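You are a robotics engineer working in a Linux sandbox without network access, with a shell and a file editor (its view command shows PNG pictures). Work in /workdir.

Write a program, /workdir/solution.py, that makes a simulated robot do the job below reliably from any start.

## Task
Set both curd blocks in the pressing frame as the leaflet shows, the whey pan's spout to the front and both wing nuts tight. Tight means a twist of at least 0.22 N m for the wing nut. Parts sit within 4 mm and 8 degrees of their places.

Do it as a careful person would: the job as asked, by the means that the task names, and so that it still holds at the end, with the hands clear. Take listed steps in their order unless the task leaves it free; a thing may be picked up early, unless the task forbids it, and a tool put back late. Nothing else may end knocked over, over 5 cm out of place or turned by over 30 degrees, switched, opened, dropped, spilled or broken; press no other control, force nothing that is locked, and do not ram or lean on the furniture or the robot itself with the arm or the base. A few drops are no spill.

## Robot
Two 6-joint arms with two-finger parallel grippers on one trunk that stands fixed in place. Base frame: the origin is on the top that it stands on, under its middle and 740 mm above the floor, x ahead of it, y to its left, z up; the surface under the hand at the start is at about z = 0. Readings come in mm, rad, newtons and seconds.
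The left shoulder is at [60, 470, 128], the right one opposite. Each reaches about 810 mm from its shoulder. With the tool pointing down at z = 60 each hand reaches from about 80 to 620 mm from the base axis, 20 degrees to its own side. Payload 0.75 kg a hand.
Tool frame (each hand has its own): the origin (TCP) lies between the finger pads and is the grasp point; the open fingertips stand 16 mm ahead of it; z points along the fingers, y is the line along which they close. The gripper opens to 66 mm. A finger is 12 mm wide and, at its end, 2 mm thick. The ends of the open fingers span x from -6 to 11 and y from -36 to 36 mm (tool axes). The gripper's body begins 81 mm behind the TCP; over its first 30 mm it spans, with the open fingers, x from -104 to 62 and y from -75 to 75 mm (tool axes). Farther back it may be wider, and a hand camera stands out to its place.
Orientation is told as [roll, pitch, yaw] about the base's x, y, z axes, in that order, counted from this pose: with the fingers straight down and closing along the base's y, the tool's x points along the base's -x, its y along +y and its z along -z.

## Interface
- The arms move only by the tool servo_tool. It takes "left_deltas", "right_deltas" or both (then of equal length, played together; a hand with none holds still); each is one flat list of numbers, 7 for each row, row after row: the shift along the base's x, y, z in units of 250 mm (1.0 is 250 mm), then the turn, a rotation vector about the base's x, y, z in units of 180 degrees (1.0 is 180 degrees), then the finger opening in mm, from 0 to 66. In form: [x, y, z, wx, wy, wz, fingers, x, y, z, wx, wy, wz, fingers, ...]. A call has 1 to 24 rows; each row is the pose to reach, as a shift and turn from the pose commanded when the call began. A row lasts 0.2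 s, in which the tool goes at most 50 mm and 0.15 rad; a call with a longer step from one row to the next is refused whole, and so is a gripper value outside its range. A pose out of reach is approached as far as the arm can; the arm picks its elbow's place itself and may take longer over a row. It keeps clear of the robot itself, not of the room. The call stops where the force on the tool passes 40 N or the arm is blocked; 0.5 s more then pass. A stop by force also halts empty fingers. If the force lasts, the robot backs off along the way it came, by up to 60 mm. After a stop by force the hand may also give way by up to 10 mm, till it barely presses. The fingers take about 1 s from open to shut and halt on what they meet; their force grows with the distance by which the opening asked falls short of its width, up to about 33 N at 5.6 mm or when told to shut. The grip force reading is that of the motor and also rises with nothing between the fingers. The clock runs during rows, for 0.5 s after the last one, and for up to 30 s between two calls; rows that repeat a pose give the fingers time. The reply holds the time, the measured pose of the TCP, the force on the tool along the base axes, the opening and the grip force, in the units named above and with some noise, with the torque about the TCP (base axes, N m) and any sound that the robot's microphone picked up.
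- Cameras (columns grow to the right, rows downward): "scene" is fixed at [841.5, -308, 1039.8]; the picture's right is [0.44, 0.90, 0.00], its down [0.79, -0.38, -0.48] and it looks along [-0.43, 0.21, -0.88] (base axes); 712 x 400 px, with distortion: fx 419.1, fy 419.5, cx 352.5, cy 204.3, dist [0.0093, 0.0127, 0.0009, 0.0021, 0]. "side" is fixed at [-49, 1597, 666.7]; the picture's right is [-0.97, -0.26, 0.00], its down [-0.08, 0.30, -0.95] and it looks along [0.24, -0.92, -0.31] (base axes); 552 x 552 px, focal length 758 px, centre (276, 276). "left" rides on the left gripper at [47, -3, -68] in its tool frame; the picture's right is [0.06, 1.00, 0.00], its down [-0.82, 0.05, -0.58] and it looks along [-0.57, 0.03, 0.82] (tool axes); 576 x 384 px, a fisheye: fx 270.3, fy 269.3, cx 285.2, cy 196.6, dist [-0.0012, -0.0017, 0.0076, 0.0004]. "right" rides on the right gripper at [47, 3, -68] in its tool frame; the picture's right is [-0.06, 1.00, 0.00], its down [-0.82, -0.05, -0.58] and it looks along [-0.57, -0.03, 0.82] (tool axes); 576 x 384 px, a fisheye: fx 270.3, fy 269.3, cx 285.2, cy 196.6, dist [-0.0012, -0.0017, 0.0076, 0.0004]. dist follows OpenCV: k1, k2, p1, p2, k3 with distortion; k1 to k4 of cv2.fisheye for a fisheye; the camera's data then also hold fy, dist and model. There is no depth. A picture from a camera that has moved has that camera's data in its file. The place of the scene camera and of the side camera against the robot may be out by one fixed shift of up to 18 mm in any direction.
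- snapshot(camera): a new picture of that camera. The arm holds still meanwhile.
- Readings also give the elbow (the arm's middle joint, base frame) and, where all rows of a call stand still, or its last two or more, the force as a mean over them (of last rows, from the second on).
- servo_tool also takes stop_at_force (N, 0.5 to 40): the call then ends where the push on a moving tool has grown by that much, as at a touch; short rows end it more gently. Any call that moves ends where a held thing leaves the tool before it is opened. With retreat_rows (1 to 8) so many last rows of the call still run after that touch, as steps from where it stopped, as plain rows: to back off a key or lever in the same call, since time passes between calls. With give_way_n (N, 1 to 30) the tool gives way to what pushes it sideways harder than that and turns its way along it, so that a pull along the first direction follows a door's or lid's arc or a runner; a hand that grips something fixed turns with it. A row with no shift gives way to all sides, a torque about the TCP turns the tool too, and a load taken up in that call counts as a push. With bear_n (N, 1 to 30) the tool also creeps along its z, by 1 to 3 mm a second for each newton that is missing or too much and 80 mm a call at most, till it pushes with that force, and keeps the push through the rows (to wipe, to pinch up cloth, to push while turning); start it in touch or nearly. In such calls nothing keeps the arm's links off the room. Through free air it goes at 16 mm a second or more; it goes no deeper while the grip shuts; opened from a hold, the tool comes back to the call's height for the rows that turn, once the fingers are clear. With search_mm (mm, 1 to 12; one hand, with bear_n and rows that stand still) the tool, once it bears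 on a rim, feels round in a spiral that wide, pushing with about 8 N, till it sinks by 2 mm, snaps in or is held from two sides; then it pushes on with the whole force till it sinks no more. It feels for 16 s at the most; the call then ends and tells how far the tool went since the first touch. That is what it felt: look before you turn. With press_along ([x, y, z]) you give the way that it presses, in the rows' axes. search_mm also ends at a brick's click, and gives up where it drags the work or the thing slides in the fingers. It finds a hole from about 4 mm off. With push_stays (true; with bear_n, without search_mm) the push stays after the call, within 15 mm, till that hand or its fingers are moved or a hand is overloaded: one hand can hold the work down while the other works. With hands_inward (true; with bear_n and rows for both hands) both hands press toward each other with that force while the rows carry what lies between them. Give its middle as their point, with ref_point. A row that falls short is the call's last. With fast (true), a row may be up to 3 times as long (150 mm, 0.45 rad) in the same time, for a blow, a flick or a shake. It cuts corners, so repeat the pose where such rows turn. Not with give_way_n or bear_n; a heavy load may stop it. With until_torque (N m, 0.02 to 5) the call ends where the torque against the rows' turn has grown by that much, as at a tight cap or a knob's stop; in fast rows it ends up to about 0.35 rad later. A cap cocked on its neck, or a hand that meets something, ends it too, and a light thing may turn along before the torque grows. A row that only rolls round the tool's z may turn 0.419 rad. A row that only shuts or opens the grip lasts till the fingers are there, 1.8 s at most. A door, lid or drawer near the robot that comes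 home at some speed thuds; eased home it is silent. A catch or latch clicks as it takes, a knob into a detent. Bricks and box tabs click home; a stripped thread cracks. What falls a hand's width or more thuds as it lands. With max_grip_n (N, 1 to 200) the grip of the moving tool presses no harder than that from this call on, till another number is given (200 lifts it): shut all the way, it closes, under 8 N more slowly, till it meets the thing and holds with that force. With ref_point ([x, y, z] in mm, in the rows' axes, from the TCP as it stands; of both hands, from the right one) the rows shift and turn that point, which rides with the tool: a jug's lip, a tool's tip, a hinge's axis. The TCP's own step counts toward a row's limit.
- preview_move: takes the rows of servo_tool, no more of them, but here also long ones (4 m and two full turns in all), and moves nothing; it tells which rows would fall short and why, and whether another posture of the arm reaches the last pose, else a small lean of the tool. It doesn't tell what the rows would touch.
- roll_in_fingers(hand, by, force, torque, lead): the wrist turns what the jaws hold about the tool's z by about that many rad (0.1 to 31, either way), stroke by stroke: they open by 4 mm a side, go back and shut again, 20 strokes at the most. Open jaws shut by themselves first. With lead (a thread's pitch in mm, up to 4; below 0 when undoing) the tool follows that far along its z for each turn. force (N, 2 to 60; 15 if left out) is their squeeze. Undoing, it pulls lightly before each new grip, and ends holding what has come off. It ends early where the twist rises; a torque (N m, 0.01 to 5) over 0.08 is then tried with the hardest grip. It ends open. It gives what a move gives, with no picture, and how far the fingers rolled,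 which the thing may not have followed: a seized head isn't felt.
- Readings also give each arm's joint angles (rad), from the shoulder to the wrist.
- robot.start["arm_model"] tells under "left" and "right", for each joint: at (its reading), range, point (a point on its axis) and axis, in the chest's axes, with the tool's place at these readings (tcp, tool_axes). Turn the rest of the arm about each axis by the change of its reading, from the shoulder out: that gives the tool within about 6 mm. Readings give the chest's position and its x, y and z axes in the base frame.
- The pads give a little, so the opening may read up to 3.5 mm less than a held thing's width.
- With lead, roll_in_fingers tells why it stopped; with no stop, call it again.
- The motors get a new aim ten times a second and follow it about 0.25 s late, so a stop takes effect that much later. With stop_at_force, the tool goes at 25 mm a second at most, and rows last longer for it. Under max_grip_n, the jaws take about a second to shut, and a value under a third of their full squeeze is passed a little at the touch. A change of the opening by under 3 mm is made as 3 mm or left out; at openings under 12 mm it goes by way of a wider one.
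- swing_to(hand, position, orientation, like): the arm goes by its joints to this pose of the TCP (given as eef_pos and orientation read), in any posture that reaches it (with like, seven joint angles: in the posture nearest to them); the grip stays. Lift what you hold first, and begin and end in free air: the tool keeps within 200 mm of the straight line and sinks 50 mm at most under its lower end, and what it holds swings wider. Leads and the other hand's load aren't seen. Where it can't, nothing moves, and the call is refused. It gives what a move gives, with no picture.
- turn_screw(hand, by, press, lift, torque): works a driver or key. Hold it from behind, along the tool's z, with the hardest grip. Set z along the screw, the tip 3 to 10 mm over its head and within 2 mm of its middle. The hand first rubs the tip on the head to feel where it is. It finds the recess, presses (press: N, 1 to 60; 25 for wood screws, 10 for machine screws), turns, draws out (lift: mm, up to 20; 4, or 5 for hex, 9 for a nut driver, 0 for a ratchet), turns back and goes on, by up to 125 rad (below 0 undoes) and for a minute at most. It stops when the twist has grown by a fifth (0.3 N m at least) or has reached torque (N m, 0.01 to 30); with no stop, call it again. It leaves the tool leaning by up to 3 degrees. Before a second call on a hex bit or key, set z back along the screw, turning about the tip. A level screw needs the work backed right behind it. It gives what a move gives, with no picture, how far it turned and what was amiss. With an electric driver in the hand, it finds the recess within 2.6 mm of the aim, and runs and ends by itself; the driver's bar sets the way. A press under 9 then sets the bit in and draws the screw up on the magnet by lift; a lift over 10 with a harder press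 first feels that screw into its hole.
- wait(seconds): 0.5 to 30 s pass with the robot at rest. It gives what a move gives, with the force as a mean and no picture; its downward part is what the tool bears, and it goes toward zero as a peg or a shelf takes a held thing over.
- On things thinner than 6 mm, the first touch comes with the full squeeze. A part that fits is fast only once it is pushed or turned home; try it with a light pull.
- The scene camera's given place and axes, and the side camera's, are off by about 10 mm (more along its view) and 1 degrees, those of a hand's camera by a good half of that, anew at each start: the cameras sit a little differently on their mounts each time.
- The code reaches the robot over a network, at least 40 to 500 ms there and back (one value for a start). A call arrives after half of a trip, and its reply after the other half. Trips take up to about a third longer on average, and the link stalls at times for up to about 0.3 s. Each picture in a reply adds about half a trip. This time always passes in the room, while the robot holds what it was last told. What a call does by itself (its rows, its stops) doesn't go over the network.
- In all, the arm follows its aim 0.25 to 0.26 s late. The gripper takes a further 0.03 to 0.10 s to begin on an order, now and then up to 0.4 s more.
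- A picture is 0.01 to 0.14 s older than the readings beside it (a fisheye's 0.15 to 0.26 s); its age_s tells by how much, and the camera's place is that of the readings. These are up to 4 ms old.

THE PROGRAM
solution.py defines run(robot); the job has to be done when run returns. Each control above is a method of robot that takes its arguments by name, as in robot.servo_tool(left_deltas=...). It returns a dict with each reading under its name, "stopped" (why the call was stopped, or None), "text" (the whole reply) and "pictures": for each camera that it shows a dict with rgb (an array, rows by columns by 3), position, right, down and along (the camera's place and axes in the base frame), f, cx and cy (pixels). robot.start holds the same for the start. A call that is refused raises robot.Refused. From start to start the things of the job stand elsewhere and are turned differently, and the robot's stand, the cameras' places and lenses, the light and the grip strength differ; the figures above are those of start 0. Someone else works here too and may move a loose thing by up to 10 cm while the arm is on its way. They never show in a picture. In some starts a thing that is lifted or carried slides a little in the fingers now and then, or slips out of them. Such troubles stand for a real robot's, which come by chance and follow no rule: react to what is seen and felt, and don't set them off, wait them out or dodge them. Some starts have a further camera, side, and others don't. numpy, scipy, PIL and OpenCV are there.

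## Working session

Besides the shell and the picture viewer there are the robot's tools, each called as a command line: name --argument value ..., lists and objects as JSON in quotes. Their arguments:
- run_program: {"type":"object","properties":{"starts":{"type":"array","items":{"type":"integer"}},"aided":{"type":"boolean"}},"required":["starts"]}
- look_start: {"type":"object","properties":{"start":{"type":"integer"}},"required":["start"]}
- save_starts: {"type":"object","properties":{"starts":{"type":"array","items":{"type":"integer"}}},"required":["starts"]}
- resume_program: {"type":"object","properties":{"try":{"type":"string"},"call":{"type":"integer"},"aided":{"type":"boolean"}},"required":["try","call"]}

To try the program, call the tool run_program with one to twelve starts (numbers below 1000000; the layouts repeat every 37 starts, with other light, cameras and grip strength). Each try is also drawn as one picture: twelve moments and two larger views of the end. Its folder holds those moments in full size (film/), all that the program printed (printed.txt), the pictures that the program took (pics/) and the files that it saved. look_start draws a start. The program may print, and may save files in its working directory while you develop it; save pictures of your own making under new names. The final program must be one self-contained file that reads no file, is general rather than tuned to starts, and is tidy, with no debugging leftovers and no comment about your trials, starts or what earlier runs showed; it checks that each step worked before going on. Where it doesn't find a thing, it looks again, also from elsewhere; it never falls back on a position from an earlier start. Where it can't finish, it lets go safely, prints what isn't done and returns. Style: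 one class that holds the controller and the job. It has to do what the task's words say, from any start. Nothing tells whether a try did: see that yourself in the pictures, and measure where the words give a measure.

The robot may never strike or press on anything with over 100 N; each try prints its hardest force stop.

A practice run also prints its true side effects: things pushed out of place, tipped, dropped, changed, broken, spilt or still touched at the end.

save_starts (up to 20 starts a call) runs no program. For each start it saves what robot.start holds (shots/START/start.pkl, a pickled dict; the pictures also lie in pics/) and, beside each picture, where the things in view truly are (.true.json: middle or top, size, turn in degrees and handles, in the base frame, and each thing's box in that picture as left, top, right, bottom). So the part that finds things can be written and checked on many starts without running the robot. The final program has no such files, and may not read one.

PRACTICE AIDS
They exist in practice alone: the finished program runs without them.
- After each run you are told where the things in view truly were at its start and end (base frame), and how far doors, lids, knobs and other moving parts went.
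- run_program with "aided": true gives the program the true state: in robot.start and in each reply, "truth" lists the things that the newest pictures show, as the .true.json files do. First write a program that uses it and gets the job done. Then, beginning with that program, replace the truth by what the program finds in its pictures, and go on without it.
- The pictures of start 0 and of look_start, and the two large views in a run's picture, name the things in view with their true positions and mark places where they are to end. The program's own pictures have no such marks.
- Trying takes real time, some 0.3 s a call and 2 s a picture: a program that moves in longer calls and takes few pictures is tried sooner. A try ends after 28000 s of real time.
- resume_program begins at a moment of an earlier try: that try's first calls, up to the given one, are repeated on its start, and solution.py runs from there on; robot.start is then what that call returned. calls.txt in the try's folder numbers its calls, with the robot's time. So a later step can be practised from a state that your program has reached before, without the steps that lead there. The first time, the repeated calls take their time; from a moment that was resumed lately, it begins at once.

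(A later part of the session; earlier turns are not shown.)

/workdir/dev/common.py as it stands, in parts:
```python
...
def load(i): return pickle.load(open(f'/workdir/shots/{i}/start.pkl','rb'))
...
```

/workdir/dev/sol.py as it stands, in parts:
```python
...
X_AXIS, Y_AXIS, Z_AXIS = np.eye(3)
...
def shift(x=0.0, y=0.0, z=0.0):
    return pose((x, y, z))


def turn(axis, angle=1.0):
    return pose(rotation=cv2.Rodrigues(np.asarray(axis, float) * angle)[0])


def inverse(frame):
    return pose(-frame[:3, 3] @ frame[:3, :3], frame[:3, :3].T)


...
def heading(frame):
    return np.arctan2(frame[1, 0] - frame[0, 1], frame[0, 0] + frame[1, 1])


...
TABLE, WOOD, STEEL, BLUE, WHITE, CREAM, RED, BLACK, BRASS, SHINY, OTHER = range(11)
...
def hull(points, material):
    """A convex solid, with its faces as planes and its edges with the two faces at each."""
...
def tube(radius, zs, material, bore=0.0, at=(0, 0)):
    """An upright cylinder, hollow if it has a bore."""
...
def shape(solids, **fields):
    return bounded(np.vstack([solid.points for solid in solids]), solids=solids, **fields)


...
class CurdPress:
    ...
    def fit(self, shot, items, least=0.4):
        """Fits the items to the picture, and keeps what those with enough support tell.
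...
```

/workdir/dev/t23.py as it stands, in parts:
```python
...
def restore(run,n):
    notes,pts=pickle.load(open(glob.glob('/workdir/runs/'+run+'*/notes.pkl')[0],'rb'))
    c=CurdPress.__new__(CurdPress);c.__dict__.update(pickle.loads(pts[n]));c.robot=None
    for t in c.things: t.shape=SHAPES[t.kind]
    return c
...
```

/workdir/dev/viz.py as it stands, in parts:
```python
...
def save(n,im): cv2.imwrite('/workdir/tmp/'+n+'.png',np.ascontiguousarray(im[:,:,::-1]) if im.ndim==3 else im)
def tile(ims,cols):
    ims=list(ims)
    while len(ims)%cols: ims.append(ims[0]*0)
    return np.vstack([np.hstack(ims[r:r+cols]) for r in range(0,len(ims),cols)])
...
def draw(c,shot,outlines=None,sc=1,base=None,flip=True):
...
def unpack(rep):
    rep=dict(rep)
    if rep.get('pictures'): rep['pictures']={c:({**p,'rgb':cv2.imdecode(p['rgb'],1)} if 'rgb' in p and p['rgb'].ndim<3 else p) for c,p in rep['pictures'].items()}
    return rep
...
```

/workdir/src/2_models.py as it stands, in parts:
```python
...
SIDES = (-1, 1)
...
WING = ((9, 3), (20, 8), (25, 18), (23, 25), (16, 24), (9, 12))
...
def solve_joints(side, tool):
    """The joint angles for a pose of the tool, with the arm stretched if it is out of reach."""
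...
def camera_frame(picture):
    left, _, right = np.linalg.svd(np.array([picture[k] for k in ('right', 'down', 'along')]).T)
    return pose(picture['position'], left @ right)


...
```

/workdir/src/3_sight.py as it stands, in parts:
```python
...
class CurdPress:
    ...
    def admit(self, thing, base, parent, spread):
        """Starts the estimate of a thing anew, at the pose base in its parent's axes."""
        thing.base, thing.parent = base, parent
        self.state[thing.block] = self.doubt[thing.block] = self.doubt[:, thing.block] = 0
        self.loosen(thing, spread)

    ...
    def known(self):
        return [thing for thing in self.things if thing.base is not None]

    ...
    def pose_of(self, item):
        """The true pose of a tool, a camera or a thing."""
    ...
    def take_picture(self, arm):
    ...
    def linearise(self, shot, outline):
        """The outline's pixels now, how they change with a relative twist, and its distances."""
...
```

```bash
cd /workdir/dev; cat build.py rec.py ex5.py up2.py look.py t23.py t15.py edit.py
```

```text
# python build.py            -> dev/sol.py
# python build.py final      -> solution.py (clean)
# python build.py rec ex5 [more] [@run:call]  -> solution.py with hooks (and a checkpoint to resume from)
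import glob,sys,pickle,base64,zlib
src=''.join(open(f).read() for f in sorted(glob.glob('/workdir/src/[0-9]_*.py')))
open('/workdir/dev/sol.py','w').write(src)
if len(sys.argv)>1:
    extra=''
    for a in sys.argv[1:]:
        if a[0]=='@':
            run,call=a[1:].split(':');pts=pickle.load(open(glob.glob(f'/workdir/runs/{run}*/notes.pkl')[0],'rb'))[1]
            extra+='\nRESUME=(%d,%r)\n'%(int(call),base64.b64encode(zlib.compress(pts[int(call)])))
        elif a!='final': extra+='\n\n'+open('/workdir/dev/'+a+'.py').read()
    open('/workdir/solution.py','w').write(src+extra)
import pickle, traceback
class Recorder:
    def __init__(s,robot): s.r=robot;s.start=robot.start;s.Refused=robot.Refused;s.log=[('start',{},robot.start)]
    def __getattr__(s,name):
        def call(**kw):
            rep=getattr(s.r,name)(**kw);s.log.append((name,kw,rep));return rep
        return call
    def save(s):
        for n,kw,rep in s.log:
            for c,p in list(rep.get('pictures',{}).items()):
                if 'rgb' in p: rep['pictures'][c]={**p,'rgb':cv2.imencode('.png',p['rgb'])[1]}
        pickle.dump(s.log,open('log.pkl','wb'))
import time as _time
np.set_printoptions(precision=1,suppress=True,linewidth=200)
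LINES=[]
def say(*a): LINES.append(' '.join(str(x) for x in a))
def both(*a): say(*a);print(*a)
class Dev(CurdPress):
    k=0;first=0;cur=None
    def n(s): return s.first+len(s.robot.log)-1
    def survey(s):
        if not s.first: super().survey()
    def look(s,arm,watched=None):
        shot=super().look(arm,watched);s.mark(shot,watched);return shot
    def mark(s,shot,watched):
        s.robot.notes[s.n()]=dict(state=s.state.copy(),poses=[(t.kind,s.pose_of(t)) for t in s.known()],cam=s.pose_of(shot.arm.camera),tool=s.pose_of(shot.arm),
            out=[(o.item.kind,o.support,s.linearise(shot,o)[0].astype(np.float32),o.found.astype(np.float32),o.normals.astype(np.float32),o.score.astype(np.float32)) for o in shot.seen.values()])
        txt='';w=watched or (s.cur and s.cur.thing)
        if w:
            txt='%s sup %.2f'%(w.kind,s.support(shot,w))
            if s.cur and s.cur.thing is w:
                T=inverse(s.seat_pose(s.cur.seat))@s.pose_of(w);txt+=' rel %s lean %.1f yaw %.1f'%(T[:3,3],np.degrees(lean(T)),np.degrees(wrapped(heading(T),np.pi)))
                if s.cur.arm.load: d=difference(s.local_pose(w),inverse(s.cur.grip.tool));txt+=' inhand %s %s'%(-d[:3],-np.degrees(d[3:]))
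        say('  ',s.n(),'look',shot.arm.side[0],txt,'|',' '.join('%s%.0f'%(o.item.kind[:2],o.support*100) for o in shot.seen.values()))
    def try_patch(s,shot,thing,spots):
        old=None if thing.base is None else s.pose_of(thing)[:3,3];r=super().try_patch(shot,thing,spots)
        if r and old is not None: (both if s.cur else say)(s.n(),'refound',thing.kind,old,'->',s.pose_of(thing)[:3,3],'lean %.0f'%np.degrees(lean(s.pose_of(thing))))
        return r
    def glide(s,arm,goal,pace=12,**k):
        r=super().glide(arm,goal,pace,**k);d=difference(s.pose_of(arm),goal)
        say('  ',s.n(),'glide err',d[:3],np.degrees(d[3:]),'F',arm.force,'w',arm.opening,r or '');return r
    def roll(s,arm,angle,opening,*a,**k):
        r=super().roll(arm,angle,opening,*a,**k)
        say('  ',s.n(),'roll q6 %.3f'%arm.joints[5],a,'tool',(inverse(s.pose_of(s.frame))@s.pose_of(arm))[:3,3],'F',arm.force,'T %.2f %.2f %.2f'%tuple(arm.torque),'w',arm.opening,r);return r
    def take_readings(s,rep):
        super().take_readings(rep)
        ex=[l for l in rep.get('text','').split('\n') if not l.startswith(('left_','right_','chest','clock','left joints allow','right joints allow'))]
        if ex: (say if 'torque grew' in str(ex) else both)(s.n(),'TEXT',' / '.join(ex)[:330])
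    def set_fingers(s,arm,opening,**k):
        r=super().set_fingers(arm,opening,**k);say('  ',s.n(),'fingers',opening,'->',arm.opening,'F',arm.force);return r
    def take(s,plan):
        s.cur=plan;say(s.n(),'TAKE',plan.thing.kind,plan.arm.side,'tilt %.0f cost %.1f'%(np.degrees(plan.grip.tilt),plan.cost),'relay' if plan.seat.on is None else '',s.pose_of(plan.thing)[:3,3])
        r=super().take(plan)
        if not r: both(s.n(),'take failed',plan.thing.kind)
        return r
    def put(s,plan):
        s.cur=plan;say(s.n(),'PUT',(plan.arm.leads[1:3]*1e3).ravel());r=super().put(plan)
        if not r: both(s.n(),'put failed',plan.thing.kind)
        return r
    def release(s,plan):
        r=super().release(plan)
        if not r: both(s.n(),'not seated',plan.thing.kind)
        return r
    def catch_thread(s,plan):
        r=super().catch_thread(plan)
        if not r: both(s.n(),'not caught')
        return r
    def lose(s,thing): both(s.n(),'LOST',thing.kind,s.pose_of(thing)[:3,3]);super().lose(thing)
    def install(s,kind,*a,**k):
        s.k+=1
        if s.k<=len(s.installed): return s.installed[s.k-1]
        s.checkpoint(kind);return super().install(kind,*a,**k)
    def tighten(s,arm,nut):
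        if getattr(nut,'tight',0): return
        s.checkpoint('tighten');r=super().tighten(arm,nut);nut.tight=1;return r
    def checkpoint(s,tag):
        d={k:v for k,v in s.__dict__.items() if k not in('robot','cur','k','first')};s.robot.points[s.n()]=pickle.dumps(d);say(s.n(),'CHECKPOINT',tag)
RESUME=None
def make(r):
    if RESUME is None: return Dev(r)
    import base64,zlib
    c=Dev.__new__(Dev);c.__dict__.update(pickle.loads(zlib.decompress(base64.b64decode(RESUME[1]))));c.robot=r;c.first=RESUME[0]
    for t in c.things: t.shape=SHAPES[t.kind]
    if 'upgrade' in globals(): upgrade(c)
    return c
def run(robot):
    r=Recorder(robot);r.notes={};r.points={};c=make(r);t0=_time.process_time()
    try: c.run()
    except Exception: traceback.print_exc();say(traceback.format_exc())
    c.checkpoint('end');print('calls',c.n(),'cpu %.0f'%(_time.process_time()-t0))
    open('trace.txt','w').write('\n'.join(LINES));pickle.dump((r.notes,r.points),open('notes.pkl','wb'));r.save()
def upgrade(c):
    for a in c.arms: a.leads=LEADS.copy();a.lead_doubt=LEAD_DOUBT[:,None]**2*np.eye(2);c.rise(a)
def probe(c,arm,nut):
    c.checkpoint('probe');out=[]
    for k in range(40):
        c.roll(arm,solve_joints(arm.side,arm.aim)[5]+.025,FORK_OPENING)
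        if abs(arm.torque[2])>1.3: break
    c.roll(arm,arm.joints[5]-.3,FORK_OPENING);c.set_fingers(arm,66);c.look(arm,nut);c.lift(arm,40);c.look(arm,nut)
    raise Stuck('probe done')
Dev.probe=probe
# python look.py run n1 n2 ... [s=scale] [crop=x0,y0,x1,y1] : draws the fits of these looks
from viz import *
import sys,glob
run=glob.glob('/workdir/runs/'+sys.argv[1]+'*')[0];log=pickle.load(open(run+'/log.pkl','rb'));notes,pts=pickle.load(open(run+'/notes.pkl','rb'))
opt=dict(a.split('=') for a in sys.argv[2:] if '=' in a);sc=float(opt.get('s',1));ims=[]
first=max(pts)-(len(log)-1)
for n in [int(a) for a in sys.argv[2:] if '=' not in a]:
    name,kw,rep=log[n-first];im=unpack(rep)['pictures'][kw['camera']]['rgb']
    if sc!=1: im=cv2.resize(im,None,fx=sc,fy=sc,interpolation=cv2.INTER_CUBIC)
    if n in notes and 'raw' not in opt:
        for kind,sup,px,found,nor,score in notes[n]['out']:
            for u,w,d in zip(px,score,((px-found)*nor).sum(1)): cv2.circle(im,tuple(int(x) for x in((u+.5)*sc-.5)*8),6,(255,0,0) if w<.25 else (0,255,0) if abs(d)<1 else (255,0,255),-1,cv2.LINE_AA,3)
    im=np.ascontiguousarray(im[::-1,::-1])
    if 'crop' in opt: x0,y0,x1,y1=(int(int(v)*sc) for v in opt['crop'].split(','));im=np.ascontiguousarray(im[y0:y1,x0:x1])
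    cv2.putText(im,str(n),(5,18),0,.6,(255,255,0),2);ims.append(im)
save('look',tile(ims,int(opt.get('cols',2 if len(ims)>1 else 1))))
from viz import *
import glob,sol,sys
def restore(run,n):
    notes,pts=pickle.load(open(glob.glob('/workdir/runs/'+run+'*/notes.pkl')[0],'rb'))
    c=CurdPress.__new__(CurdPress);c.__dict__.update(pickle.loads(pts[n]));c.robot=None
    for t in c.things: t.shape=SHAPES[t.kind]
    return c
def setarm(a,q): a.reading=chain(a.side,q)[6];a.joints=q
if __name__=='__main__':
    c=restore('015',445);bar=[t for t in c.things if t.kind=='bar'][0]
    seat=Record(on=c.frame,place=shift(z=136),entry=31,drop=1,play=1)
    p=c.plan([bar],seat);print(p.arm.side,p.cost,np.degrees(np.pi-lean(p.grip.tool)),p.seat is seat)
    T=shift(z=46)@c.seat_pose(seat)@turn(Z_AXIS,p.end)@p.grip.tool;setarm(p.arm,solve_joints(p.arm.side,T)-c.joint_errors(p.arm));print(p.arm.joints)
    c.admit(bar,inverse(p.grip.tool),p.arm,np.zeros(6));p.arm.load=bar;p.arm.opening=36
    c.go=lambda arm,tool,**k: print(tool,solve_joints(arm.side,tool))
    t=time.time();print(c.post_witness(p.arm).side,time.time()-t)
# offline planning on the true layouts
from viz import *
import common,sys,json
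FR=pickle.load(open('/workdir/tmp/frames.pkl','rb'))
def world(st):
    c=CurdPress(Fake(common.load(st)));tr=common.truth(st);used=set()
    for a in c.arms:
        a.reading=c.outlook(a,0,200,tilt=0);a.joints=solve_joints(a.side,a.reading)
    c.admit(c.frame,shift(*FR[st]),None,np.zeros(6))
    for t in tr:
        if t['name'] not in KIND: continue
        k,T=true_pose(t);th=[x for x in c.things if x.kind==k and x.base is None]
        if th: c.admit(th[0],T,None,np.zeros(6))
    return c
FR.update({1:(370,-40),2:(370,-40),3:(370,60),6:(370,-40),7:(370,-40),8:(370,60),9:(270,-90),10:(370,-40),0:(370,-40)})
def setarm(a,q): a.reading=chain(a.side,q)[6];a.joints=q
def sim(st):
    c=world(st);out=[]
    if c.leaflet.base is None: c.admit(c.leaflet,shift(686,-40),None,np.zeros(6))
    def take(p):
        o=c.other(p.arm);setarm(o,solve_joints(o.side,c.outlook(o,0,200,tilt=0)))
        t=p.thing;t.base=t.base@turn(Z_AXIS,p.start);q=nearest_posture(p.arm.side,shift(z=30)@c.pose_of(t)@p.grip.tool)
        p.ok=c.route(p.arm,q) is not None;setarm(p.arm,q);p.arm.opening=p.arm.fingers=p.grip.width
        c.admit(t,inverse(p.grip.tool),p.arm,np.zeros(6));p.arm.load=t;return True
    def put(p):
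        T=c.seat_pose(p.seat)@turn(Z_AXIS,p.end);q=nearest_posture(p.arm.side,shift(z=p.seat.entry+15)@T@p.grip.tool)
        ok=c.route(p.arm,q) is not None;setarm(p.arm,nearest_posture(p.arm.side,shift(z=40+p.seat.drop)@T@p.grip.tool));p.arm.load=None;p.arm.opening=p.arm.fingers=p.grip.opening
        c.admit(p.thing,c.seat_pose(p.seat),None,np.zeros(6))
        out.append('%s%s%s%d:%.1f%s'%('~'*(p.seat.on is None),p.thing.kind[:2],p.arm.side[0].upper(),round(np.degrees(np.pi-lean(p.grip.tool))),p.cost,'' if ok and p.ok else '!%d%d'%(p.ok,ok)));return True
    c.take,c.put=take,put;t0=time.time()
    try:
        for t in c.things:
            if t.base is None: raise RuntimeError('no truth '+t.kind)
        c.assemble();c.install('bar',c.frame,shift(z=137))
    except RuntimeError as e: out.append(str(e))
    print(st,tuple(map(int,FR[st])),'%.0fs'%(time.time()-t0),' '.join(out),flush=True)
if __name__=='__main__':
    for st in map(int,sys.argv[1:]): sim(st)
def sub(f,a,b,n=1):
    f=f if f.startswith('/') else '/workdir/src/'+f
    s=open(f).read();assert s.count(a)>=1,(f,a);open(f,'w').write(s.replace(a,b) if n==0 else s.replace(a,b,n))
```

View /workdir/start0/pics/000_scene.png

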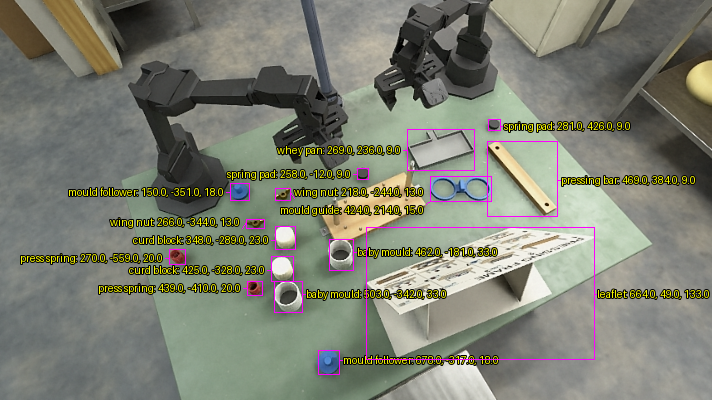

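```bash
cd /workdir; ls runs runs/018_start0; cut -c1-170 runs/018_start0/trace.txt | head -120
```

```text
runs:
002_start1
004_start0
005_start0
006_start0
007_start0
007_start4
008_start5
009_start5
010_start4
011_start1
012_start10
012_start2
012_start3
012_start6
012_start7
012_start8
012_start9
013_start0
014_start0
014_start3
015_start0
016_start0
017_start0
017_start3
017_start7
018_start0

runs/018_start0:
calls.txt
film
film.png
log.pkl
notes.pkl
pics
printed.txt
solution.py
trace.txt
491 CHECKPOINT nut
491 TAKE nut right tilt 0 cost 0.1  [ 261.2 -345.1   -0. ]
   493 look r nut sup 0.84 rel [-104.6 -196.8 -164.7] lean 0.3 yaw -18.8 | fr94 le100 pa75 gu75 mo92 mo86 fo67 sp57 nu83 nu84
   495 look r nut sup 0.85 rel [-104.3 -196.5 -164.7] lean 0.3 yaw -18.8 | fr77 pa74 nu85
   496 glide err [-0.4 -0.5 -0.7] [-0.2  0.1 -0.1] F [-1.4 -0.4  2.8] w 35.2 
   497 fingers 0 -> 20.0 F [0.6 0.3 5.9]
   498 glide err [ 0.3 -0.5 -0.5] [-0.1  0.1  0.4] F [ 0.1  0.9 -4. ] w 20.0 
   499 look r nut sup 0.93 rel [-103.8 -196.9 -135.1] lean 2.1 yaw -18.7 inhand [0.2 0.  0.3] [-0.1 -2.1 -0.1] | fr96 pa74 nu93
499 PUT [-19.8  16.4  -6.3   5.7]
   502 look r nut sup 0.88 rel [ 1.6 -0.4 62.8] lean 0.8 yaw 87.2 inhand [0.  0.  0.5] [-0.1 -2.6 -0.1] | fr95 pa92 ba99 gu69 mo92 mo49 fo80 fo50 sp97 nu88
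   504 look r nut sup 0.94 rel [ 0.1  1.5 17.7] lean 0.2 yaw 87.3 inhand [-0.1 -0.   0.6] [-0.1 -2.7 -0.1] | fr97 pa95 ba100 gu73 mo92 mo68 fo82 fo59 sp82 sp50 nu94
   505 glide err [-0.6  0.5 -0.4] [-0.1 -0.2  0.1] F [5.  6.3 0.7] w 20.0 
   506 look r nut sup 0.92 rel [0.1 1.4 7.6] lean 0.3 yaw 87.7 inhand [-0.1 -0.   0.7] [-0.1 -2.8 -0.1] | fr96 pa97 ba98 gu77 mo87 mo77 fo84 fo78 sp100 sp64 nu92
   507 glide err [-0.7 -0.4  0.6] [-0.1 -0.2  0.1] F [ 0.8  2.  -2.1] w 20.0 
   508 look r nut sup 0.93 rel [-0.1  0.9  7.8] lean 0.3 yaw 87.7 inhand [-0.1 -0.1  0.7] [-0.1 -2.9 -0.2] | fr96 pa97 ba97 gu74 mo83 mo79 fo62 fo78 sp100 sp64 nu93
   509 glide err [-0.8 -0.4  0.9] [ 0.2 -0.   0.1] F [3.4 2.9 0.3] w 20.0 
   510 look r nut sup 0.93 rel [-0.2  1.   8.1] lean 0.3 yaw 87.8 inhand [-0.2 -0.1  0.7] [-0.1 -2.9 -0.2] | fr92 pa97 ba97 gu76 mo86 mo75 fo64 fo89 sp91 sp100 nu93
   511 glide err [-0.6 -0.9  1.4] [ 0.1  0.  -0.1] F [ 0.4  0.4 -0.6] w 20.0 
   512 look r nut sup 0.91 rel [-0.1  0.6  8.3] lean 0.3 yaw 87.5 inhand [-0.2 -0.1  0.7] [-0.1 -2.9 -0.2] | fr95 pa96 ba98 gu73 mo85 mo75 fo83 fo76 sp92 sp100 nu91
   513 glide err [-0.7 -1.  -1.4] [-0.2  0.3  0.1] F [-2.9 -4.6 -2.6] w 20.0 
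   514 look r nut sup 0.92 rel [-0.4  0.4  5.5] lean 0.3 yaw 87.7 inhand [-0.2 -0.1  0.7] [-0.1 -2.9 -0.2] | fr97 pa97 ba99 gu83 mo85 mo78 fo75 fo53 sp92 sp100 nu92
   515 glide err [ 0.1  0.1 -1.2] [ 0.1 -0.  -0. ] F [4.3 4.7 0.8] w 20.0 
   516 look r nut sup 0.92 rel [0.2 1.6 5.8] lean 0.1 yaw 87.6 inhand [-0.2 -0.1  0.7] [-0.1 -3.  -0.2] | fr97 pa97 ba100 gu78 mo88 mo75 fo69 fo71 sp92 sp100 nu92
   517 glide err [ 0.5 -0.4 -0.8] [ 0.2  0.1 -0.2] F [ 3.3  4.3 -1. ] w 20.0 
   518 look r nut sup 0.91 rel [0.6 1.2 6.1] lean 0.2 yaw 87.5 inhand [-0.2 -0.1  0.7] [-0.1 -3.  -0.2] | fr98 pa95 ba100 gu80 mo85 mo77 fo81 fo81 sp91 sp100 nu91
   519 glide err [0.4 0.  4.9] [ 0.5 -0.5  0. ] F [6.2 4.7 3.3] w 20.0 
   520 look r nut sup 0.96 rel [0.7 1.6 3.7] lean 0.8 yaw 87.6 inhand [-0.2 -0.1  0.7] [-0.1 -3.  -0.2] | fr97 pa93 ba100 gu73 mo83 mo79 fo90 fo78 sp92 sp100 nu96
   521 glide err [ 1.7 -1.9  2.1] [ 0.  -0.4 -0.2] F [-0.2 -1.4  7.5] w 20.0 
   522 look r nut sup 1.00 rel [ 1.6 -0.4  0.6] lean 2.6 yaw -89.9 inhand [ 0.2 -0.1  0.7] [ 0.1 -5.3  2.4] | fr97 pa94 ba97 gu85 mo86 mo86 fo90 fo83 sp92 sp100 nu100
   523 glide err [ 0.4 -0.6  0.2] [ 0.2 -0.1 -0.1] F [-4.6 -5.  -1.9] w 20.0 
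   524 look r nut sup 0.95 rel [1.1 0.9 7.8] lean 1.0 yaw 87.9 inhand [0.1 0.  0.6] [-0.2 -5.9  2.9] | fr97 pa90 ba97 gu84 mo89 mo80 fo75 fo82 sp92 sp100 nu95
   525 glide err [0.2 0.1 1.1] [-0.   0.   0.2] F [-5.6 -4.5 -3.5] w 20.0 
   526 look r nut sup 0.94 rel [0.2 1.2 8. ] lean 0.1 yaw 88.0 inhand [0.  0.1 0.6] [-0.3 -6.1  3.1] | fr96 pa92 ba94 gu85 mo89 mo80 fo87 fo77 sp92 sp100 nu94
   527 glide err [ 0.  -0.3  1.4] [ 0.  -0.2  0.2] F [3.  3.7 0.4] w 20.0 
   528 look r nut sup 0.95 rel [0.5 1.  8.4] lean 0.3 yaw 87.9 inhand [-0.   0.1  0.6] [-0.3 -6.2  3.3] | fr91 pa92 ba99 gu87 mo86 mo85 fo75 fo82 sp92 sp100 nu95
   529 glide err [-0.1 -0.1  1.4] [ 0.1 -0.3  0.1] F [4.4 4.8 0.3] w 20.0 
   530 look r nut sup 0.95 rel [0.2 1.3 8.5] lean 0.4 yaw 87.8 inhand [-0.   0.1  0.6] [-0.4 -6.3  3.3] | fr95 pa92 ba99 gu86 mo86 mo81 fo65 fo82 sp91 sp100 nu95
   531 glide err [-0.5 -0.5  0.2] [ 0.  -0.1 -0.2] F [-2.3 -1.4 -1.1] w 20.0 
   532 look r nut sup 0.94 rel [-0.3  0.7  7.2] lean 0.2 yaw 87.5 inhand [-0.   0.1  0.6] [-0.4 -6.4  3.4] | fr94 pa88 ba99 gu84 mo86 mo84 fo66 fo86 sp92 sp100 nu94
   533 glide err [-0.5 -1.2 -0.3] [-0.1  0.  -0. ] F [-4.1 -4.3 -1.3] w 20.0 
   534 look r nut sup 0.96 rel [-0.1  0.1  6.6] lean 0.1 yaw 87.6 inhand [-0.   0.1  0.6] [-0.4 -6.4  3.4] | fr89 pa91 ba100 gu80 mo90 mo78 fo87 fo76 sp91 sp100 nu96
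   535 glide err [ 0.5 -1.4  2. ] [-0.2  0.1 -0.1] F [-1.4 -4.9  7.3] w 20.0 
   536 look r nut sup 1.00 rel [ 1.5 -0.4  0.2] lean 2.0 yaw 85.1 inhand [-0.7 -0.   0.5] [-0.6 -8.5  1. ] | fr89 pa93 ba100 gu85 mo85 mo78 fo77 fo89 sp99 sp100 nu100
   537 glide err [ 0.7 -1.5  1.8] [-0.3 -0.1 -0.3] F [-6.5 -7.  -1.2] w 20.0 
   538 glide err [ 0.9 -1.2  1. ] [-0.3 -0.1 -0.3] F [ 2.3 -0.9 13.7] w 20.0 
   539 glide err [ 0.8 -1.2  1. ] [-0.2 -0.1 -0.2] F [-0.8 -4.5  5.3] w 20.0 
   542 glide err [-0.1  0.1 -4.5] [-0.1  0.2 -0. ] F [-2.2 -4.9 -7.8] w 18.7 
   543 look r nut sup 0.18 rel [ 0.3 -1.5 -1.8] lean 0.6 yaw 10.3 inhand [-0.6 -0.1  0.5] [-0.6 -8.5  1. ] | fr99 le98 pa91 ba100 nu87 nu18
   545 fingers 35 -> 34.8 F [ 2.1  1.9 -1.2]
   546 glide err [-0.6  0.9 -1.3] [0.1 0.2 0.3] F [-5.1 -5.7 -2.9] w 34.8 
   547 look r nut sup 0.90 rel [-0.8  1.4 -1. ] lean 3.3 yaw 30.2 | fr98 le99 pa100 ba98 nu94 nu90
547 CHECKPOINT tighten
   550 roll q6 -1.171 () tool [  -0.  -108.2  216. ] F [5.4 6.6 2.8] T -0.16 0.06 -0.03 w 65.8 False
   551 glide err [ 0.9 -0.8  0.4] [ 0.  0. -0.] F [5.4 5.9 2.7] w 65.8 
   553 roll q6 2.288 (0.39,) tool [   0.4 -109.1  188. ] F [ 1.9  1.2 -0.2] T -0.03 -0.06 0.06 w 27.7 False
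   554 fingers 66.0 -> 65.8 F [ 1.1  1.4 -1.6]
   555 look r nut sup 0.82 rel [-0.7  1.2 -1.8] lean 3.4 yaw 57.3 | fr100 le100 pa91 ba98 nu100 nu82
   557 roll q6 -1.632 () tool [  -0.  -108.5  189.2] F [3.  2.4 0.6] T 0.01 0.05 0.01 w 65.8 False
   558 glide err [ 0.4 -0.2  0.1] [-0.1 -0.1 -0.1] F [0.2 0.1 1.9] w 65.8 
   560 roll q6 2.285 (0.39,) tool [   0.1 -109.4  183.5] F [-1.7 -2.4  1.6] T -0.03 0.03 0.04 w 28.4 False
   561 fingers 66.0 -> 66.0 F [-1.4 -0.9  0.5]
   562 look r nut sup 0.79 rel [-0.7  1.1 -2.6] lean 3.4 yaw 58.5 | fr99 le100 pa97 ba97 nu94 nu79
   564 roll q6 -1.655 () tool [   0.  -108.2  182.6] F [-1.3 -2.2  0.1] T -0.04 0.13 0.00 w 66.0 False
   565 glide err [ 0.5  0.  -0.3] [-0.  -0.1 -0.1] F [ 0.7  1.6 -2.6] w 66.0 
   567 roll q6 2.286 (0.39,) tool [   1.2 -108.7  187.8] F [ 2.8  1.3 -1.3] T -0.03 -0.05 0.06 w 27.7 False
   568 fingers 66.0 -> 65.8 F [ 3.8  2.7 -0.1]
   569 look r nut sup 0.81 rel [-0.8  1.1 -3.5] lean 3.5 yaw 54.9 | fr100 le100 pa96 ba100 nu100 nu81
   571 roll q6 -1.588 () tool [  -0.2 -107.5  189.4] F [ 2.7  2.2 -1.5] T -0.06 -0.04 0.01 w 65.8 False
   572 glide err [-0.3  0.2 -0.7] [-0.  -0.   0.1] F [0.9 1.9 2.7] w 65.8 
   574 roll q6 2.290 (0.39,) tool [   1.5 -109.4  181.9] F [-2.3 -2.   1.2] T -0.01 -0.01 0.04 w 28.6 False
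   575 fingers 66.0 -> 65.6 F [-0.4 -1.3  0.7]
   576 look r nut sup 0.80 rel [-0.8  1.1 -4.3] lean 3.5 yaw 56.8 | fr100 le100 pa95 ba100 nu100 nu80
   578 roll q6 -1.621 () tool [   1.4 -108.5  180.7] F [-2.9 -4.  -1.5] T 0.13 -0.08 0.02 w 65.6 False
   579 glide err [ 0.5 -0.5  0.4] [-0.  -0.1 -0.3] F [ 2.6  0.6 -2.4] w 65.6 
   581 roll q6 2.285 (0.39,) tool [   0.8 -109.   187.7] F [4.7 4.  2.6] T -0.12 0.05 0.06 w 27.9 False
   582 fingers 66.0 -> 66.0 F [2.8 1.9 0. ]
   583 look r nut sup 0.84 rel [-0.8  1.  -5. ] lean 3.5 yaw 56.7 | fr100 le100 pa93 ba100 nu99 nu84
   585 roll q6 -1.621 () tool [   0.2 -108.3  188.6] F [ 2.6  2.6 -0.1] T -0.03 0.10 -0.03 w 66.0 False
   586 glide err [-0.4 -0.1  1.2] [ 0.  -0.1 -0.1] F [ 0.1 -0.6  2.7] w 66.0 
   588 roll q6 2.293 (0.39,) tool [   0.7 -108.5  179.5] F [-1.  -2.2  0.6] T 0.01 0.03 0.06 w 28.2 False
   589 fingers 66.0 -> 66.0 F [-0.6 -1.1 -0.3]
   590 look r nut sup 0.82 rel [-0.7  1.1 -5.8] lean 3.5 yaw 54.5 | fr99 le100 pa95 ba100 nu99 nu82
   592 roll q6 -1.583 () tool [  -0.9 -107.6  179.1] F [-1.  -1.2  0.7] T -0.08 0.09 0.04 w 66.0 False
   593 glide err [ 0.2 -0.2 -0.7] [-0.  -0.1 -0.2] F [ 0.8  1.4 -1.4] w 66.0 
   595 roll q6 2.285 (0.39,) tool [   2.2 -109.8  183.4] F [ 1.6  0.2 -2.1] T -0.04 -0.05 0.04 w 28.4 False
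   596 fingers 66.0 -> 66.0 F [ 1.   1.5 -0.8]
   597 look r nut sup 0.81 rel [-0.8  1.  -6.7] lean 3.5 yaw 56.0 | fr100 le100 pa98 ba100 nu100 nu81
   599 roll q6 -1.607 () tool [   2.6 -108.3  186.1] F [ 1.4  2.3 -1.7] T 0.17 -0.11 0.02 w 66.0 False
   600 glide err [-0.1  0.7  0.1] [0.  0.  0.1] F [0.  0.9 2.3] w 66.0 
   602 roll q6 2.286 (0.39,) tool [   0.4 -108.5  178.9] F [-0.5 -3.3  1.5] T -0.07 0.00 0.03 w 27.7 False
   603 fingers 66.0 -> 65.8 F [-0.7  0.5  1.8]
   604 look r nut sup 0.79 rel [-0.8  0.9 -7.5] lean 3.5 yaw 56.0 | fr100 le100 pa98 ba100 nu100 nu79
   606 roll q6 -1.609 () tool [  -0.5 -107.6  177.5] F [ 0.  -0.1  1. ] T -0.07 0.11 -0.01 w 65.8 False
   607 glide err [ 0.9 -0.2 -0. ] [ 0.1  0.  -0.1] F [ 0.7  1.7 -1.8] w 65.8 
   609 roll q6 2.283 (0.39,) tool [   3.2 -109.1  182.3] F [ 1.4  1.5 -0.4] T -0.07 0.02 0.06 w 28.2 False
   610 fingers 66.0 -> 66.0 F [ 0.3 -0.1 -2.6]
   611 look r nut sup 0.83 rel [-0.7  0.8 -8.3] lean 3.6 yaw 51.8 | fr99 le100 pa95 ba98 nu94 nu83
   613 roll q6 -1.534 () tool [   2.6 -108.5  183.7] F [ 0.9  1.6 -1.6] T 0.11 -0.11 0.01 w 66.0 False
   614 glide err [-0.3 -0.6  0.4] [0.  0.1 0.2] F [ 0.7 -0.5  1.9] w 66.0 
   617 roll q6 2.288 (0.08,) tool [  -1.1 -109.7  174.7] F [-1.1 -3.   0.2] T 0.05 -0.01 0.03 w 27.7 False
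   618 fingers 66.0 -> 65.8 F [-2.6 -2.9 -0.4]
   619 look r nut sup 0.81 rel [-0.7  0.7 -9.2] lean 3.6 yaw 58.5 | fr99 le100 pa94 ba100 nu94 nu81
   621 roll q6 -1.655 () tool [  -2.1 -108.2  174.2] F [-1.9 -2.4  0. ] T 0.01 -0.01 0.04 w 65.8 False
   622 glide err [-0.4  0.8  0.7] [ 0.1 -0.3 -0.1] F [ 1.5  2.4 -1.7] w 65.8 
624 TEXT stopped in row 24 (right hand): the torque grew by the amount asked; the commanded pose is now the measured one
   624 roll q6 1.899 (0.08,) tool [   3.7 -110.5  183.3] F [-0.1 -0.4 -0.1] T 0.08 0.01 -0.01 w 28.2 True
624 CHECKPOINT probe
   625 roll q6 1.908 () tool [   3.7 -110.5  183.3] F [1.9 0.9 2.3] T -0.11 0.26 0.16 w 28.4 False
   626 roll q6 1.927 () tool [   3.9 -110.6  183.3] F [1.3 0.8 2.4] T -0.08 0.14 0.29 w 27.9 False
   627 roll q6 1.939 () tool [   3.8 -110.6  183.3] F [-2.7 -2.4 -0.8] T 0.06 -0.24 0.41 w 27.7 False
   628 roll q6 1.958 () tool [   3.8 -110.7  183.2] F [-0.2 -0.5  2.5] T 0.05 -0.13 0.45 w 27.7 False
   629 roll q6 1.984 () tool [   3.7 -110.8  183.3] F [-2.4 -4.1 -4.2] T 0.10 -0.21 0.51 w 27.7 False
   630 roll q6 2.011 () tool [   3.8 -110.8  183.2] F [ 0.7 -0.9  3.6] T 0.13 0.12 0.58 w 27.9 False
   631 roll q6 2.030 () tool [   3.8 -110.9  183.2] F [ 0.1 -3.  -0.3] T 0.09 -0.18 0.66 w 27.9 False
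   632 roll q6 2.051 () tool [   3.6 -111.   183.2] F [-1.4 -2.6 -1.1] T 0.09 -0.16 0.71 w 27.9 False
   633 roll q6 2.072 () tool [   3.6 -111.1  183.2] F [-3.7 -5.  -6.5] T 0.05 -0.20 0.76 w 27.9 False
   634 roll q6 2.089 () tool [   3.6 -111.2  183.2] F [-0.9 -4.2 -2.1] T 0.04 -0.22 0.78 w 27.9 False
   635 roll q6 2.114 () tool [   3.5 -111.3  183.2] F [-1.2 -3.5 -2.9] T 0.09 -0.17 0.81 w 27.9 False
   636 roll q6 2.135 () tool [   3.5 -111.4  183.2] F [-0.7 -3.   1.8] T -0.05 0.08 0.82 w 28.2 False
   637 roll q6 2.157 () tool [   3.5 -111.4  183.2] F [ 0.2 -2.   0.6] T -0.06 0.13 0.92 w 28.2 False
```

```bash
cd /workdir/dev; export OPENBLAS_NUM_THREADS=1; python look.py 018 506 522 543 562 s=3 crop=190,90,390,250 cols=2
```

```text
(no output)
```

View /workdir/tmp/look.png

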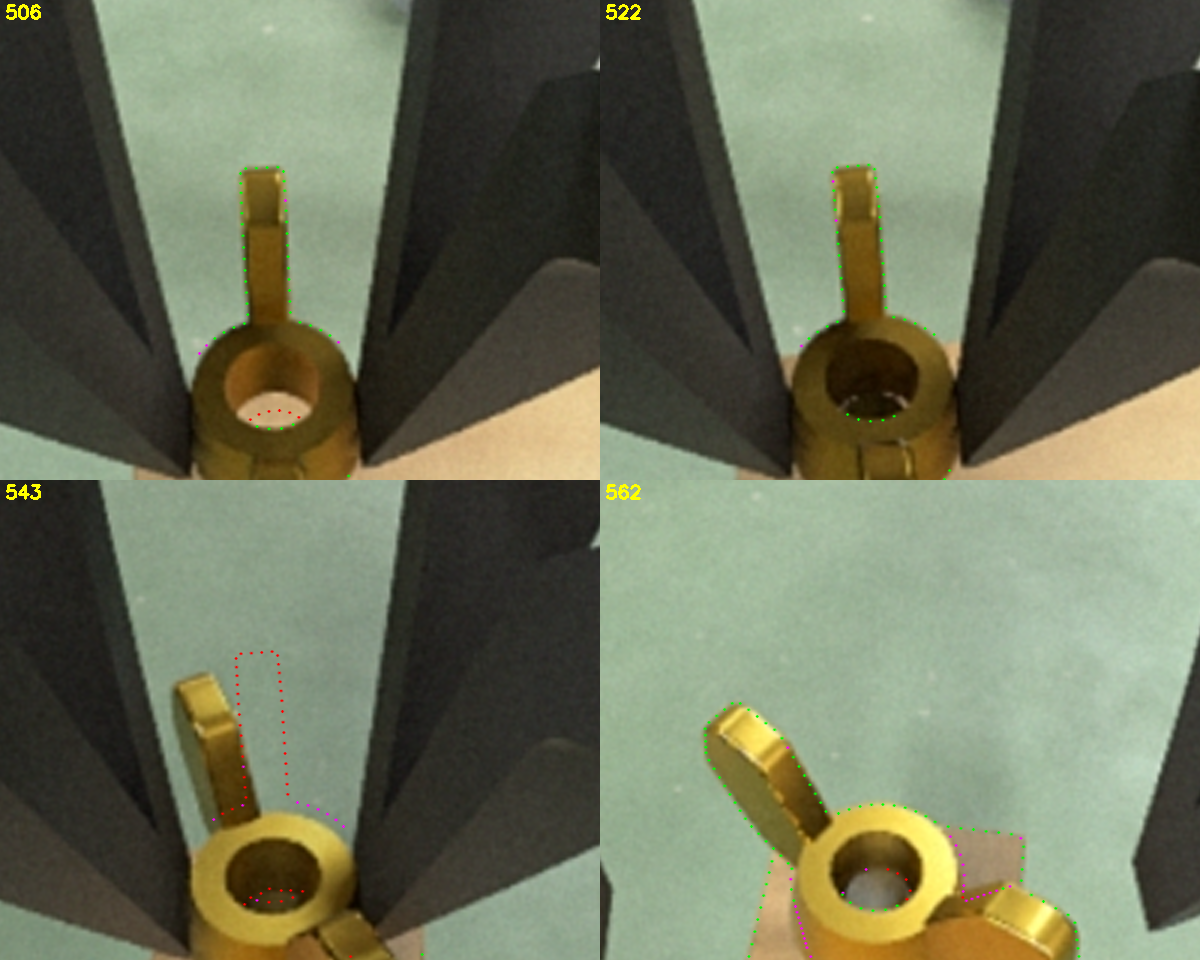

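```bash
cd /workdir/dev; export OPENBLAS_NUM_THREADS=1; cat viz.py | head -60; python build.py; cat > t26.py <<'E'
# refit the nut's shape
from t23 import *
run=glob.glob('/workdir/runs/018*')[0];log=pickle.load(open(run+'/log.pkl','rb'));notes,pts=pickle.load(open(run+'/notes.pkl','rb'));first=491
def scene(n):
    c=restore('018',491);c.state[:]=0;c.doubt[:]=0;name,kw,rep=log[n-first];rep=unpack(rep);arm=[a for a in c.arms if a.side==kw['camera']][0]
    for t,(k,T) in zip(c.known(),notes[n]['poses']): c.admit(t,T,None,np.zeros(6))
    c.robot=Record(snapshot=lambda camera:rep);arm.opening=[r for _,_,r in log[:n-first] if 'right_grip_width' in r][-1]['right_grip_width']
    c.admit(arm.camera,notes[n]['cam'],None,np.zeros(6));arm.joints=solve_joints(arm.side,notes[n]['tool'])
    arm.mount=inverse(notes[n]['tool'])@camera_frame(rep['pictures'][arm.side])
    shot=c.take_picture(arm);c.doubt[:]=0
    nut=min([t for t in c.things if t.kind=='nut'],key=lambda t:np.linalg.norm(c.pose_of(t)[:3,3]-notes[n]['tool'][:3,3]))
    return c,shot,nut
def mk(p):
    W=np.reshape(p[4:],(-1,2))
    return shape([tube(p[0],(0,p[1]),BRASS,p[2])]+[hull([(x,side*y,z) for x in(-p[3],p[3]) for y,z in W],BRASS) for side in SIDES],count=2,period=np.pi)
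ns=[493,495,499,502,506,516,522,547,555,583,619]
S=[scene(n) for n in ns];base=[]
for n,(c,shot,nut) in zip(ns,S):
    T=c.pose_of(nut)
    if n<496: sp=(2,2,.3,.001,.001,.1)
    elif n<540: sp=(1,1,1,.03,.03,.05)
    else: F=c.pose_of(c.frame);r=inverse(F)@T;T=F@shift(0,-108,r[2,3])@turn(Z_AXIS,heading(r));sp=(.7,.7,1,.003,.003,.1)
    base.append((T,sp))
def cost(p,show=False):
    f=mk(p);tot=[]
    for n,(c,shot,nut),(T,sp) in zip(ns,S,base):
        nut.shape=f;c.admit(nut,T,None,sp);o=c.fit(shot,[nut])[0];px=c.linearise(shot,o)[0];m=((px-o.found)*o.normals).sum(1)
        tot.append(np.where(o.score>.25,np.minimum(m*m,3),3).mean())
        if show: print(n,'sup %.2f cost %.2f'%(o.support,tot[-1]),c.state[nut.block][:3].round(1),np.degrees(c.state[nut.block][3:]).round(1))
    return np.mean(tot)
p=np.r_[10,12.7,5.6,2.5,np.ravel(WING)].astype(float);best=cost(p,True);t0=time.time()
for step in(1,.5,.25):
    for i in range(len(p)):
        for d in(step,-step):
            ok=False
            while True:
                q=p.copy();q[i]+=d*(.4 if i in(0,2,3) else 1);v=cost(q)
                if v<best-.002: best,p,ok=v,q,True
                else: break
            if ok: break
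    print(step,'%.3f'%best,p.round(2),'%.0fs'%(time.time()-t0),flush=True)
cost(p,True)
E
python t26.py
```

```text
from sol import *
import pickle,time
np.set_printoptions(precision=2,suppress=True,linewidth=190)
KIND={'whey pan':'pan','mould guide':'guide','baby mould':'mould','curd block':'curd','mould follower':'follower','press spring':'spring','spring pad':'pad','pressing bar':'bar','wing nut':'nut','leaflet':'leaflet'}
def save(n,im): cv2.imwrite('/workdir/tmp/'+n+'.png',np.ascontiguousarray(im[:,:,::-1]) if im.ndim==3 else im)
def tile(ims,cols):
    ims=list(ims)
    while len(ims)%cols: ims.append(ims[0]*0)
    return np.vstack([np.hstack(ims[r:r+cols]) for r in range(0,len(ims),cols)])
PAL=np.array([(0,110,0),(220,160,80),(130,130,130),(0,0,255),(255,255,255),(255,255,120),(255,0,0),(60,0,60),(255,120,0),(0,0,0),(0,0,0)],np.float32)
def classes(shot): return np.clip(np.einsum('khw,kc->hwc',shot.likely/shot.likely.sum(0),PAL),0,255).astype(np.uint8)
def draw(c,shot,outlines=None,sc=1,base=None,flip=True):
    im=(shot.lens['rgb'] if base is None else base).copy()
    m=cv2.resize(shot.open.astype(np.uint8),im.shape[1::-1],interpolation=cv2.INTER_NEAREST);im[(m==0),0]=np.minimum(im[m==0,0].astype(int)+35,255)
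    if sc!=1: im=cv2.resize(im,None,fx=sc,fy=sc,interpolation=cv2.INTER_CUBIC)
    outlines=list(shot.seen.values()) if outlines is None else outlines;T=[]
    for o in outlines:
        if o.item.kind!='arm' and o.item.base is None: continue
        px=c.linearise(shot,o)[0];miss=((px-o.found)*o.normals).sum(1)
        for u,w,d in zip(px,o.score,miss): cv2.circle(im,tuple(int(x) for x in((u+.5)*sc-.5)*8),7,(255,0,0) if w<.25 else (0,255,0) if abs(d)<1 else (255,0,255),-1,cv2.LINE_AA,3)
        T.append((px.mean(0)*sc,'%s %.2f'%(o.item.kind[:2],o.support)))
    H,W=im.shape[:2]
    if flip: im=np.ascontiguousarray(im[::-1,::-1])
    for u,t in T: cv2.putText(im,t,(int(W-u[0])+10,int(H-u[1])-10) if flip else (int(u[0]),int(u[1])),0,.4,(255,255,0),1)
    return im
def errors(c,truth):
    out=[]
    for t in c.known():
        T=c.pose_of(t);m=carry(T,t.shape.middle);tr=[np.array(x['centre']) for x in truth if KIND.get(x['name'])==t.kind]
        e=min((m-x for x in tr),key=np.linalg.norm) if tr else m
        out.append('%s(%.0f,%.0f)'%(t.kind[:3],e[0],e[1]))
    return ' '.join(out)
def readlog(run):
    log=pickle.load(open(f'/workdir/runs/{run}/log.pkl','rb'))
    return log
def unpack(rep):
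    rep=dict(rep)
    if rep.get('pictures'): rep['pictures']={c:({**p,'rgb':cv2.imdecode(p['rgb'],1)} if 'rgb' in p and p['rgb'].ndim<3 else p) for c,p in rep['pictures'].items()}
    return rep
class Fake:
    class Refused(Exception): pass
    def __init__(s,start): s.start=start
    def snapshot(s,camera): return s.rep
def true_pose(t):
    k=KIND[t['name']];T=shift(*t['centre'][:2],t['foot_top_z'][0])@turn(Z_AXIS,np.radians(t['yaw']+90))
    return k,T@shift(17) if k=='pan' else T
SURV=['011_start1']+['012_start%d'%i for i in(2,3,6,7,8,9,10)]Traceback (most recent call last):
  File "/workdir/dev/t26.py", line 17, in <module>
    S=[scene(n) for n in ns];base=[]
       ~~~~~^^^
  File "/workdir/dev/t26.py", line 5, in scene
    c=restore('018',491);c.state[:]=0;c.doubt[:]=0;name,kw,rep=log[n-first];rep=unpack(rep);arm=[a for a in c.arms if a.side==kw['camera']][0]
                                                                                                                              ~~^^^^^^^^^^
KeyError: 'camera'
```

```bash
cd /workdir/dev; export OPENBLAS_NUM_THREADS=1; sed -i 's/first=491/first=max(pts)-(len(log)-1)/' t26.py; timeout 560 python t26.py
```

```text
493 sup 0.75 cost 1.06 [ 0.  -0.1  0. ] [-0.   0.  -0.1]
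495 sup 0.79 cost 1.09 [-0.  -0.1  0.2] [-0.  0.  0.]
499 sup 0.84 cost 0.63 [-0.1 -0.2  0.3] [-0.5  0.2 -0. ]
502 sup 0.79 cost 0.80 [ 0.1 -0.1  0.2] [-0.4 -0.2 -0. ]
506 sup 0.83 cost 0.86 [ 0.1 -0.   0.2] [ 0.  -0.1 -0. ]
516 sup 0.86 cost 0.89 [0.  0.  0.1] [ 0.   0.1 -0. ]
522 sup 1.00 cost 0.52 [ 0.1 -0.   0.1] [0. 0. 0.]
547 sup 0.88 cost 1.03 [-0.3  0.2 -1. ] [0.1 0.  0.7]
555 sup 0.76 cost 1.27 [-0.1 -0.6 -1.9] [ 0.1 -0.   1.4]
583 sup 0.76 cost 1.13 [-0.1 -0.5 -1.6] [ 0.1 -0.   1.2]
619 sup 0.82 cost 1.31 [-0.  -0.7 -1.3] [ 0.1 -0.   1.4]
1 0.656 [10.  12.7  4.4  2.5 11.   4.  18.   8.  25.  18.  23.  25.  13.  24.   9.  13. ] 12s
0.5 0.574 [10.  12.7  4.4  2.3 11.5  4.  18.   8.  24.5 18.5 23.  25.  13.  25.   8.5 13. ] 22s
0.25 0.491 [10.2  12.45  4.4   2.4  11.5   4.25 17.5   8.   24.5  18.5  23.   25.   13.5  25.    8.5  13.  ] 32s
493 sup 0.89 cost 0.50 [-0.  -0.1 -0. ] [-0.  -0.  -0.1]
495 sup 0.90 cost 0.62 [0.1 0.1 0. ] [-0.   0.  -0.1]
499 sup 0.94 cost 0.33 [ 0.1  0.2 -0.1] [ 1.4 -0.5 -0. ]
502 sup 0.90 cost 0.46 [-0.2 -0.1 -0.1] [-0.2  1.6 -0. ]
506 sup 0.94 cost 0.45 [-0.3 -0.  -0.2] [ 0.   1.7 -0. ]
516 sup 0.94 cost 0.45 [-0.4  0.  -0.3] [ 0.1  2.  -0. ]
522 sup 1.00 cost 0.24 [-0.5  0.  -0.5] [0.1 2.  0.2]
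547 sup 0.97 cost 0.53 [-0.3  0.7 -0.5] [0.  0.  0.7]
555 sup 0.95 cost 0.58 [-0.3  0.8 -0.4] [ 0.1 -0.1  1.5]
583 sup 0.98 cost 0.45 [-0.3  0.7 -0.2] [ 0.1 -0.1  1.3]
619 sup 0.94 cost 0.80 [-0.3  0.7 -0. ] [ 0.  -0.1  1.5]
```

```bash
cd /workdir/dev; export OPENBLAS_NUM_THREADS=1; cat > t27.py <<'E'
exec(open('t26.py').read().split("p=np.r_[10")[0])
def show(p,which):
    f=mk(p);ims=[]
    for n,(c,shot,nut),(T,sp) in zip(ns,S,base):
        if n not in which: continue
        nut.shape=f;c.admit(nut,T,None,sp);o=c.fit(shot,[nut]);im=draw(c,shot,o,sc=5);px=c.linearise(shot,o[0])[0];m=((px.min(0)+px.max(0))/2*5).astype(int);m=np.array(im.shape[1::-1])-m
        m=np.clip(m,300,np.array(im.shape[1::-1])-300);ims.append(im[m[1]-300:m[1]+300,m[0]-300:m[0]+300])
    save('look',tile(ims,2))
if __name__=='__main__':
    p=np.array([10,12.5,5.6,2.4,11.5,4.25,17.5,8,24.5,18.5,23,25,13.5,25,8.5,13]);print(cost(p,True));show(p,(495,502,547,583))
E
python t27.py
```

```text
493 sup 0.83 cost 0.87 [ 0.1 -0.   0. ] [-0.  -0.   0.1]
495 sup 0.85 cost 0.96 [0.  0.  0.1] [-0.   0.  -0.1]
499 sup 0.81 cost 0.67 [-0.  -0.1  0.3] [ 1.  -0.4  0. ]
502 sup 0.76 cost 0.87 [ 0.  -0.1  0.2] [-0.2  1.4 -0.1]
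506 sup 0.84 cost 0.72 [-0.  -0.   0.1] [ 0.   1.4 -0. ]
516 sup 0.84 cost 0.78 [-0.1  0.   0.1] [ 0.1  1.6 -0. ]
522 sup 1.00 cost 0.46 [-0.1 -0.  -0. ] [0.1 1.5 0.1]
547 sup 0.94 cost 0.79 [-0.3  0.7 -0.5] [0.  0.  0.7]
555 sup 0.93 cost 0.91 [-0.3  0.7 -0.4] [ 0.1 -0.   1.5]
583 sup 0.97 cost 0.75 [-0.2  0.6 -0.3] [ 0.  -0.   1.2]
619 sup 0.94 cost 0.98 [-0.3  0.8  0.1] [ 0.  -0.   1.4]
0.7960129852935885
```

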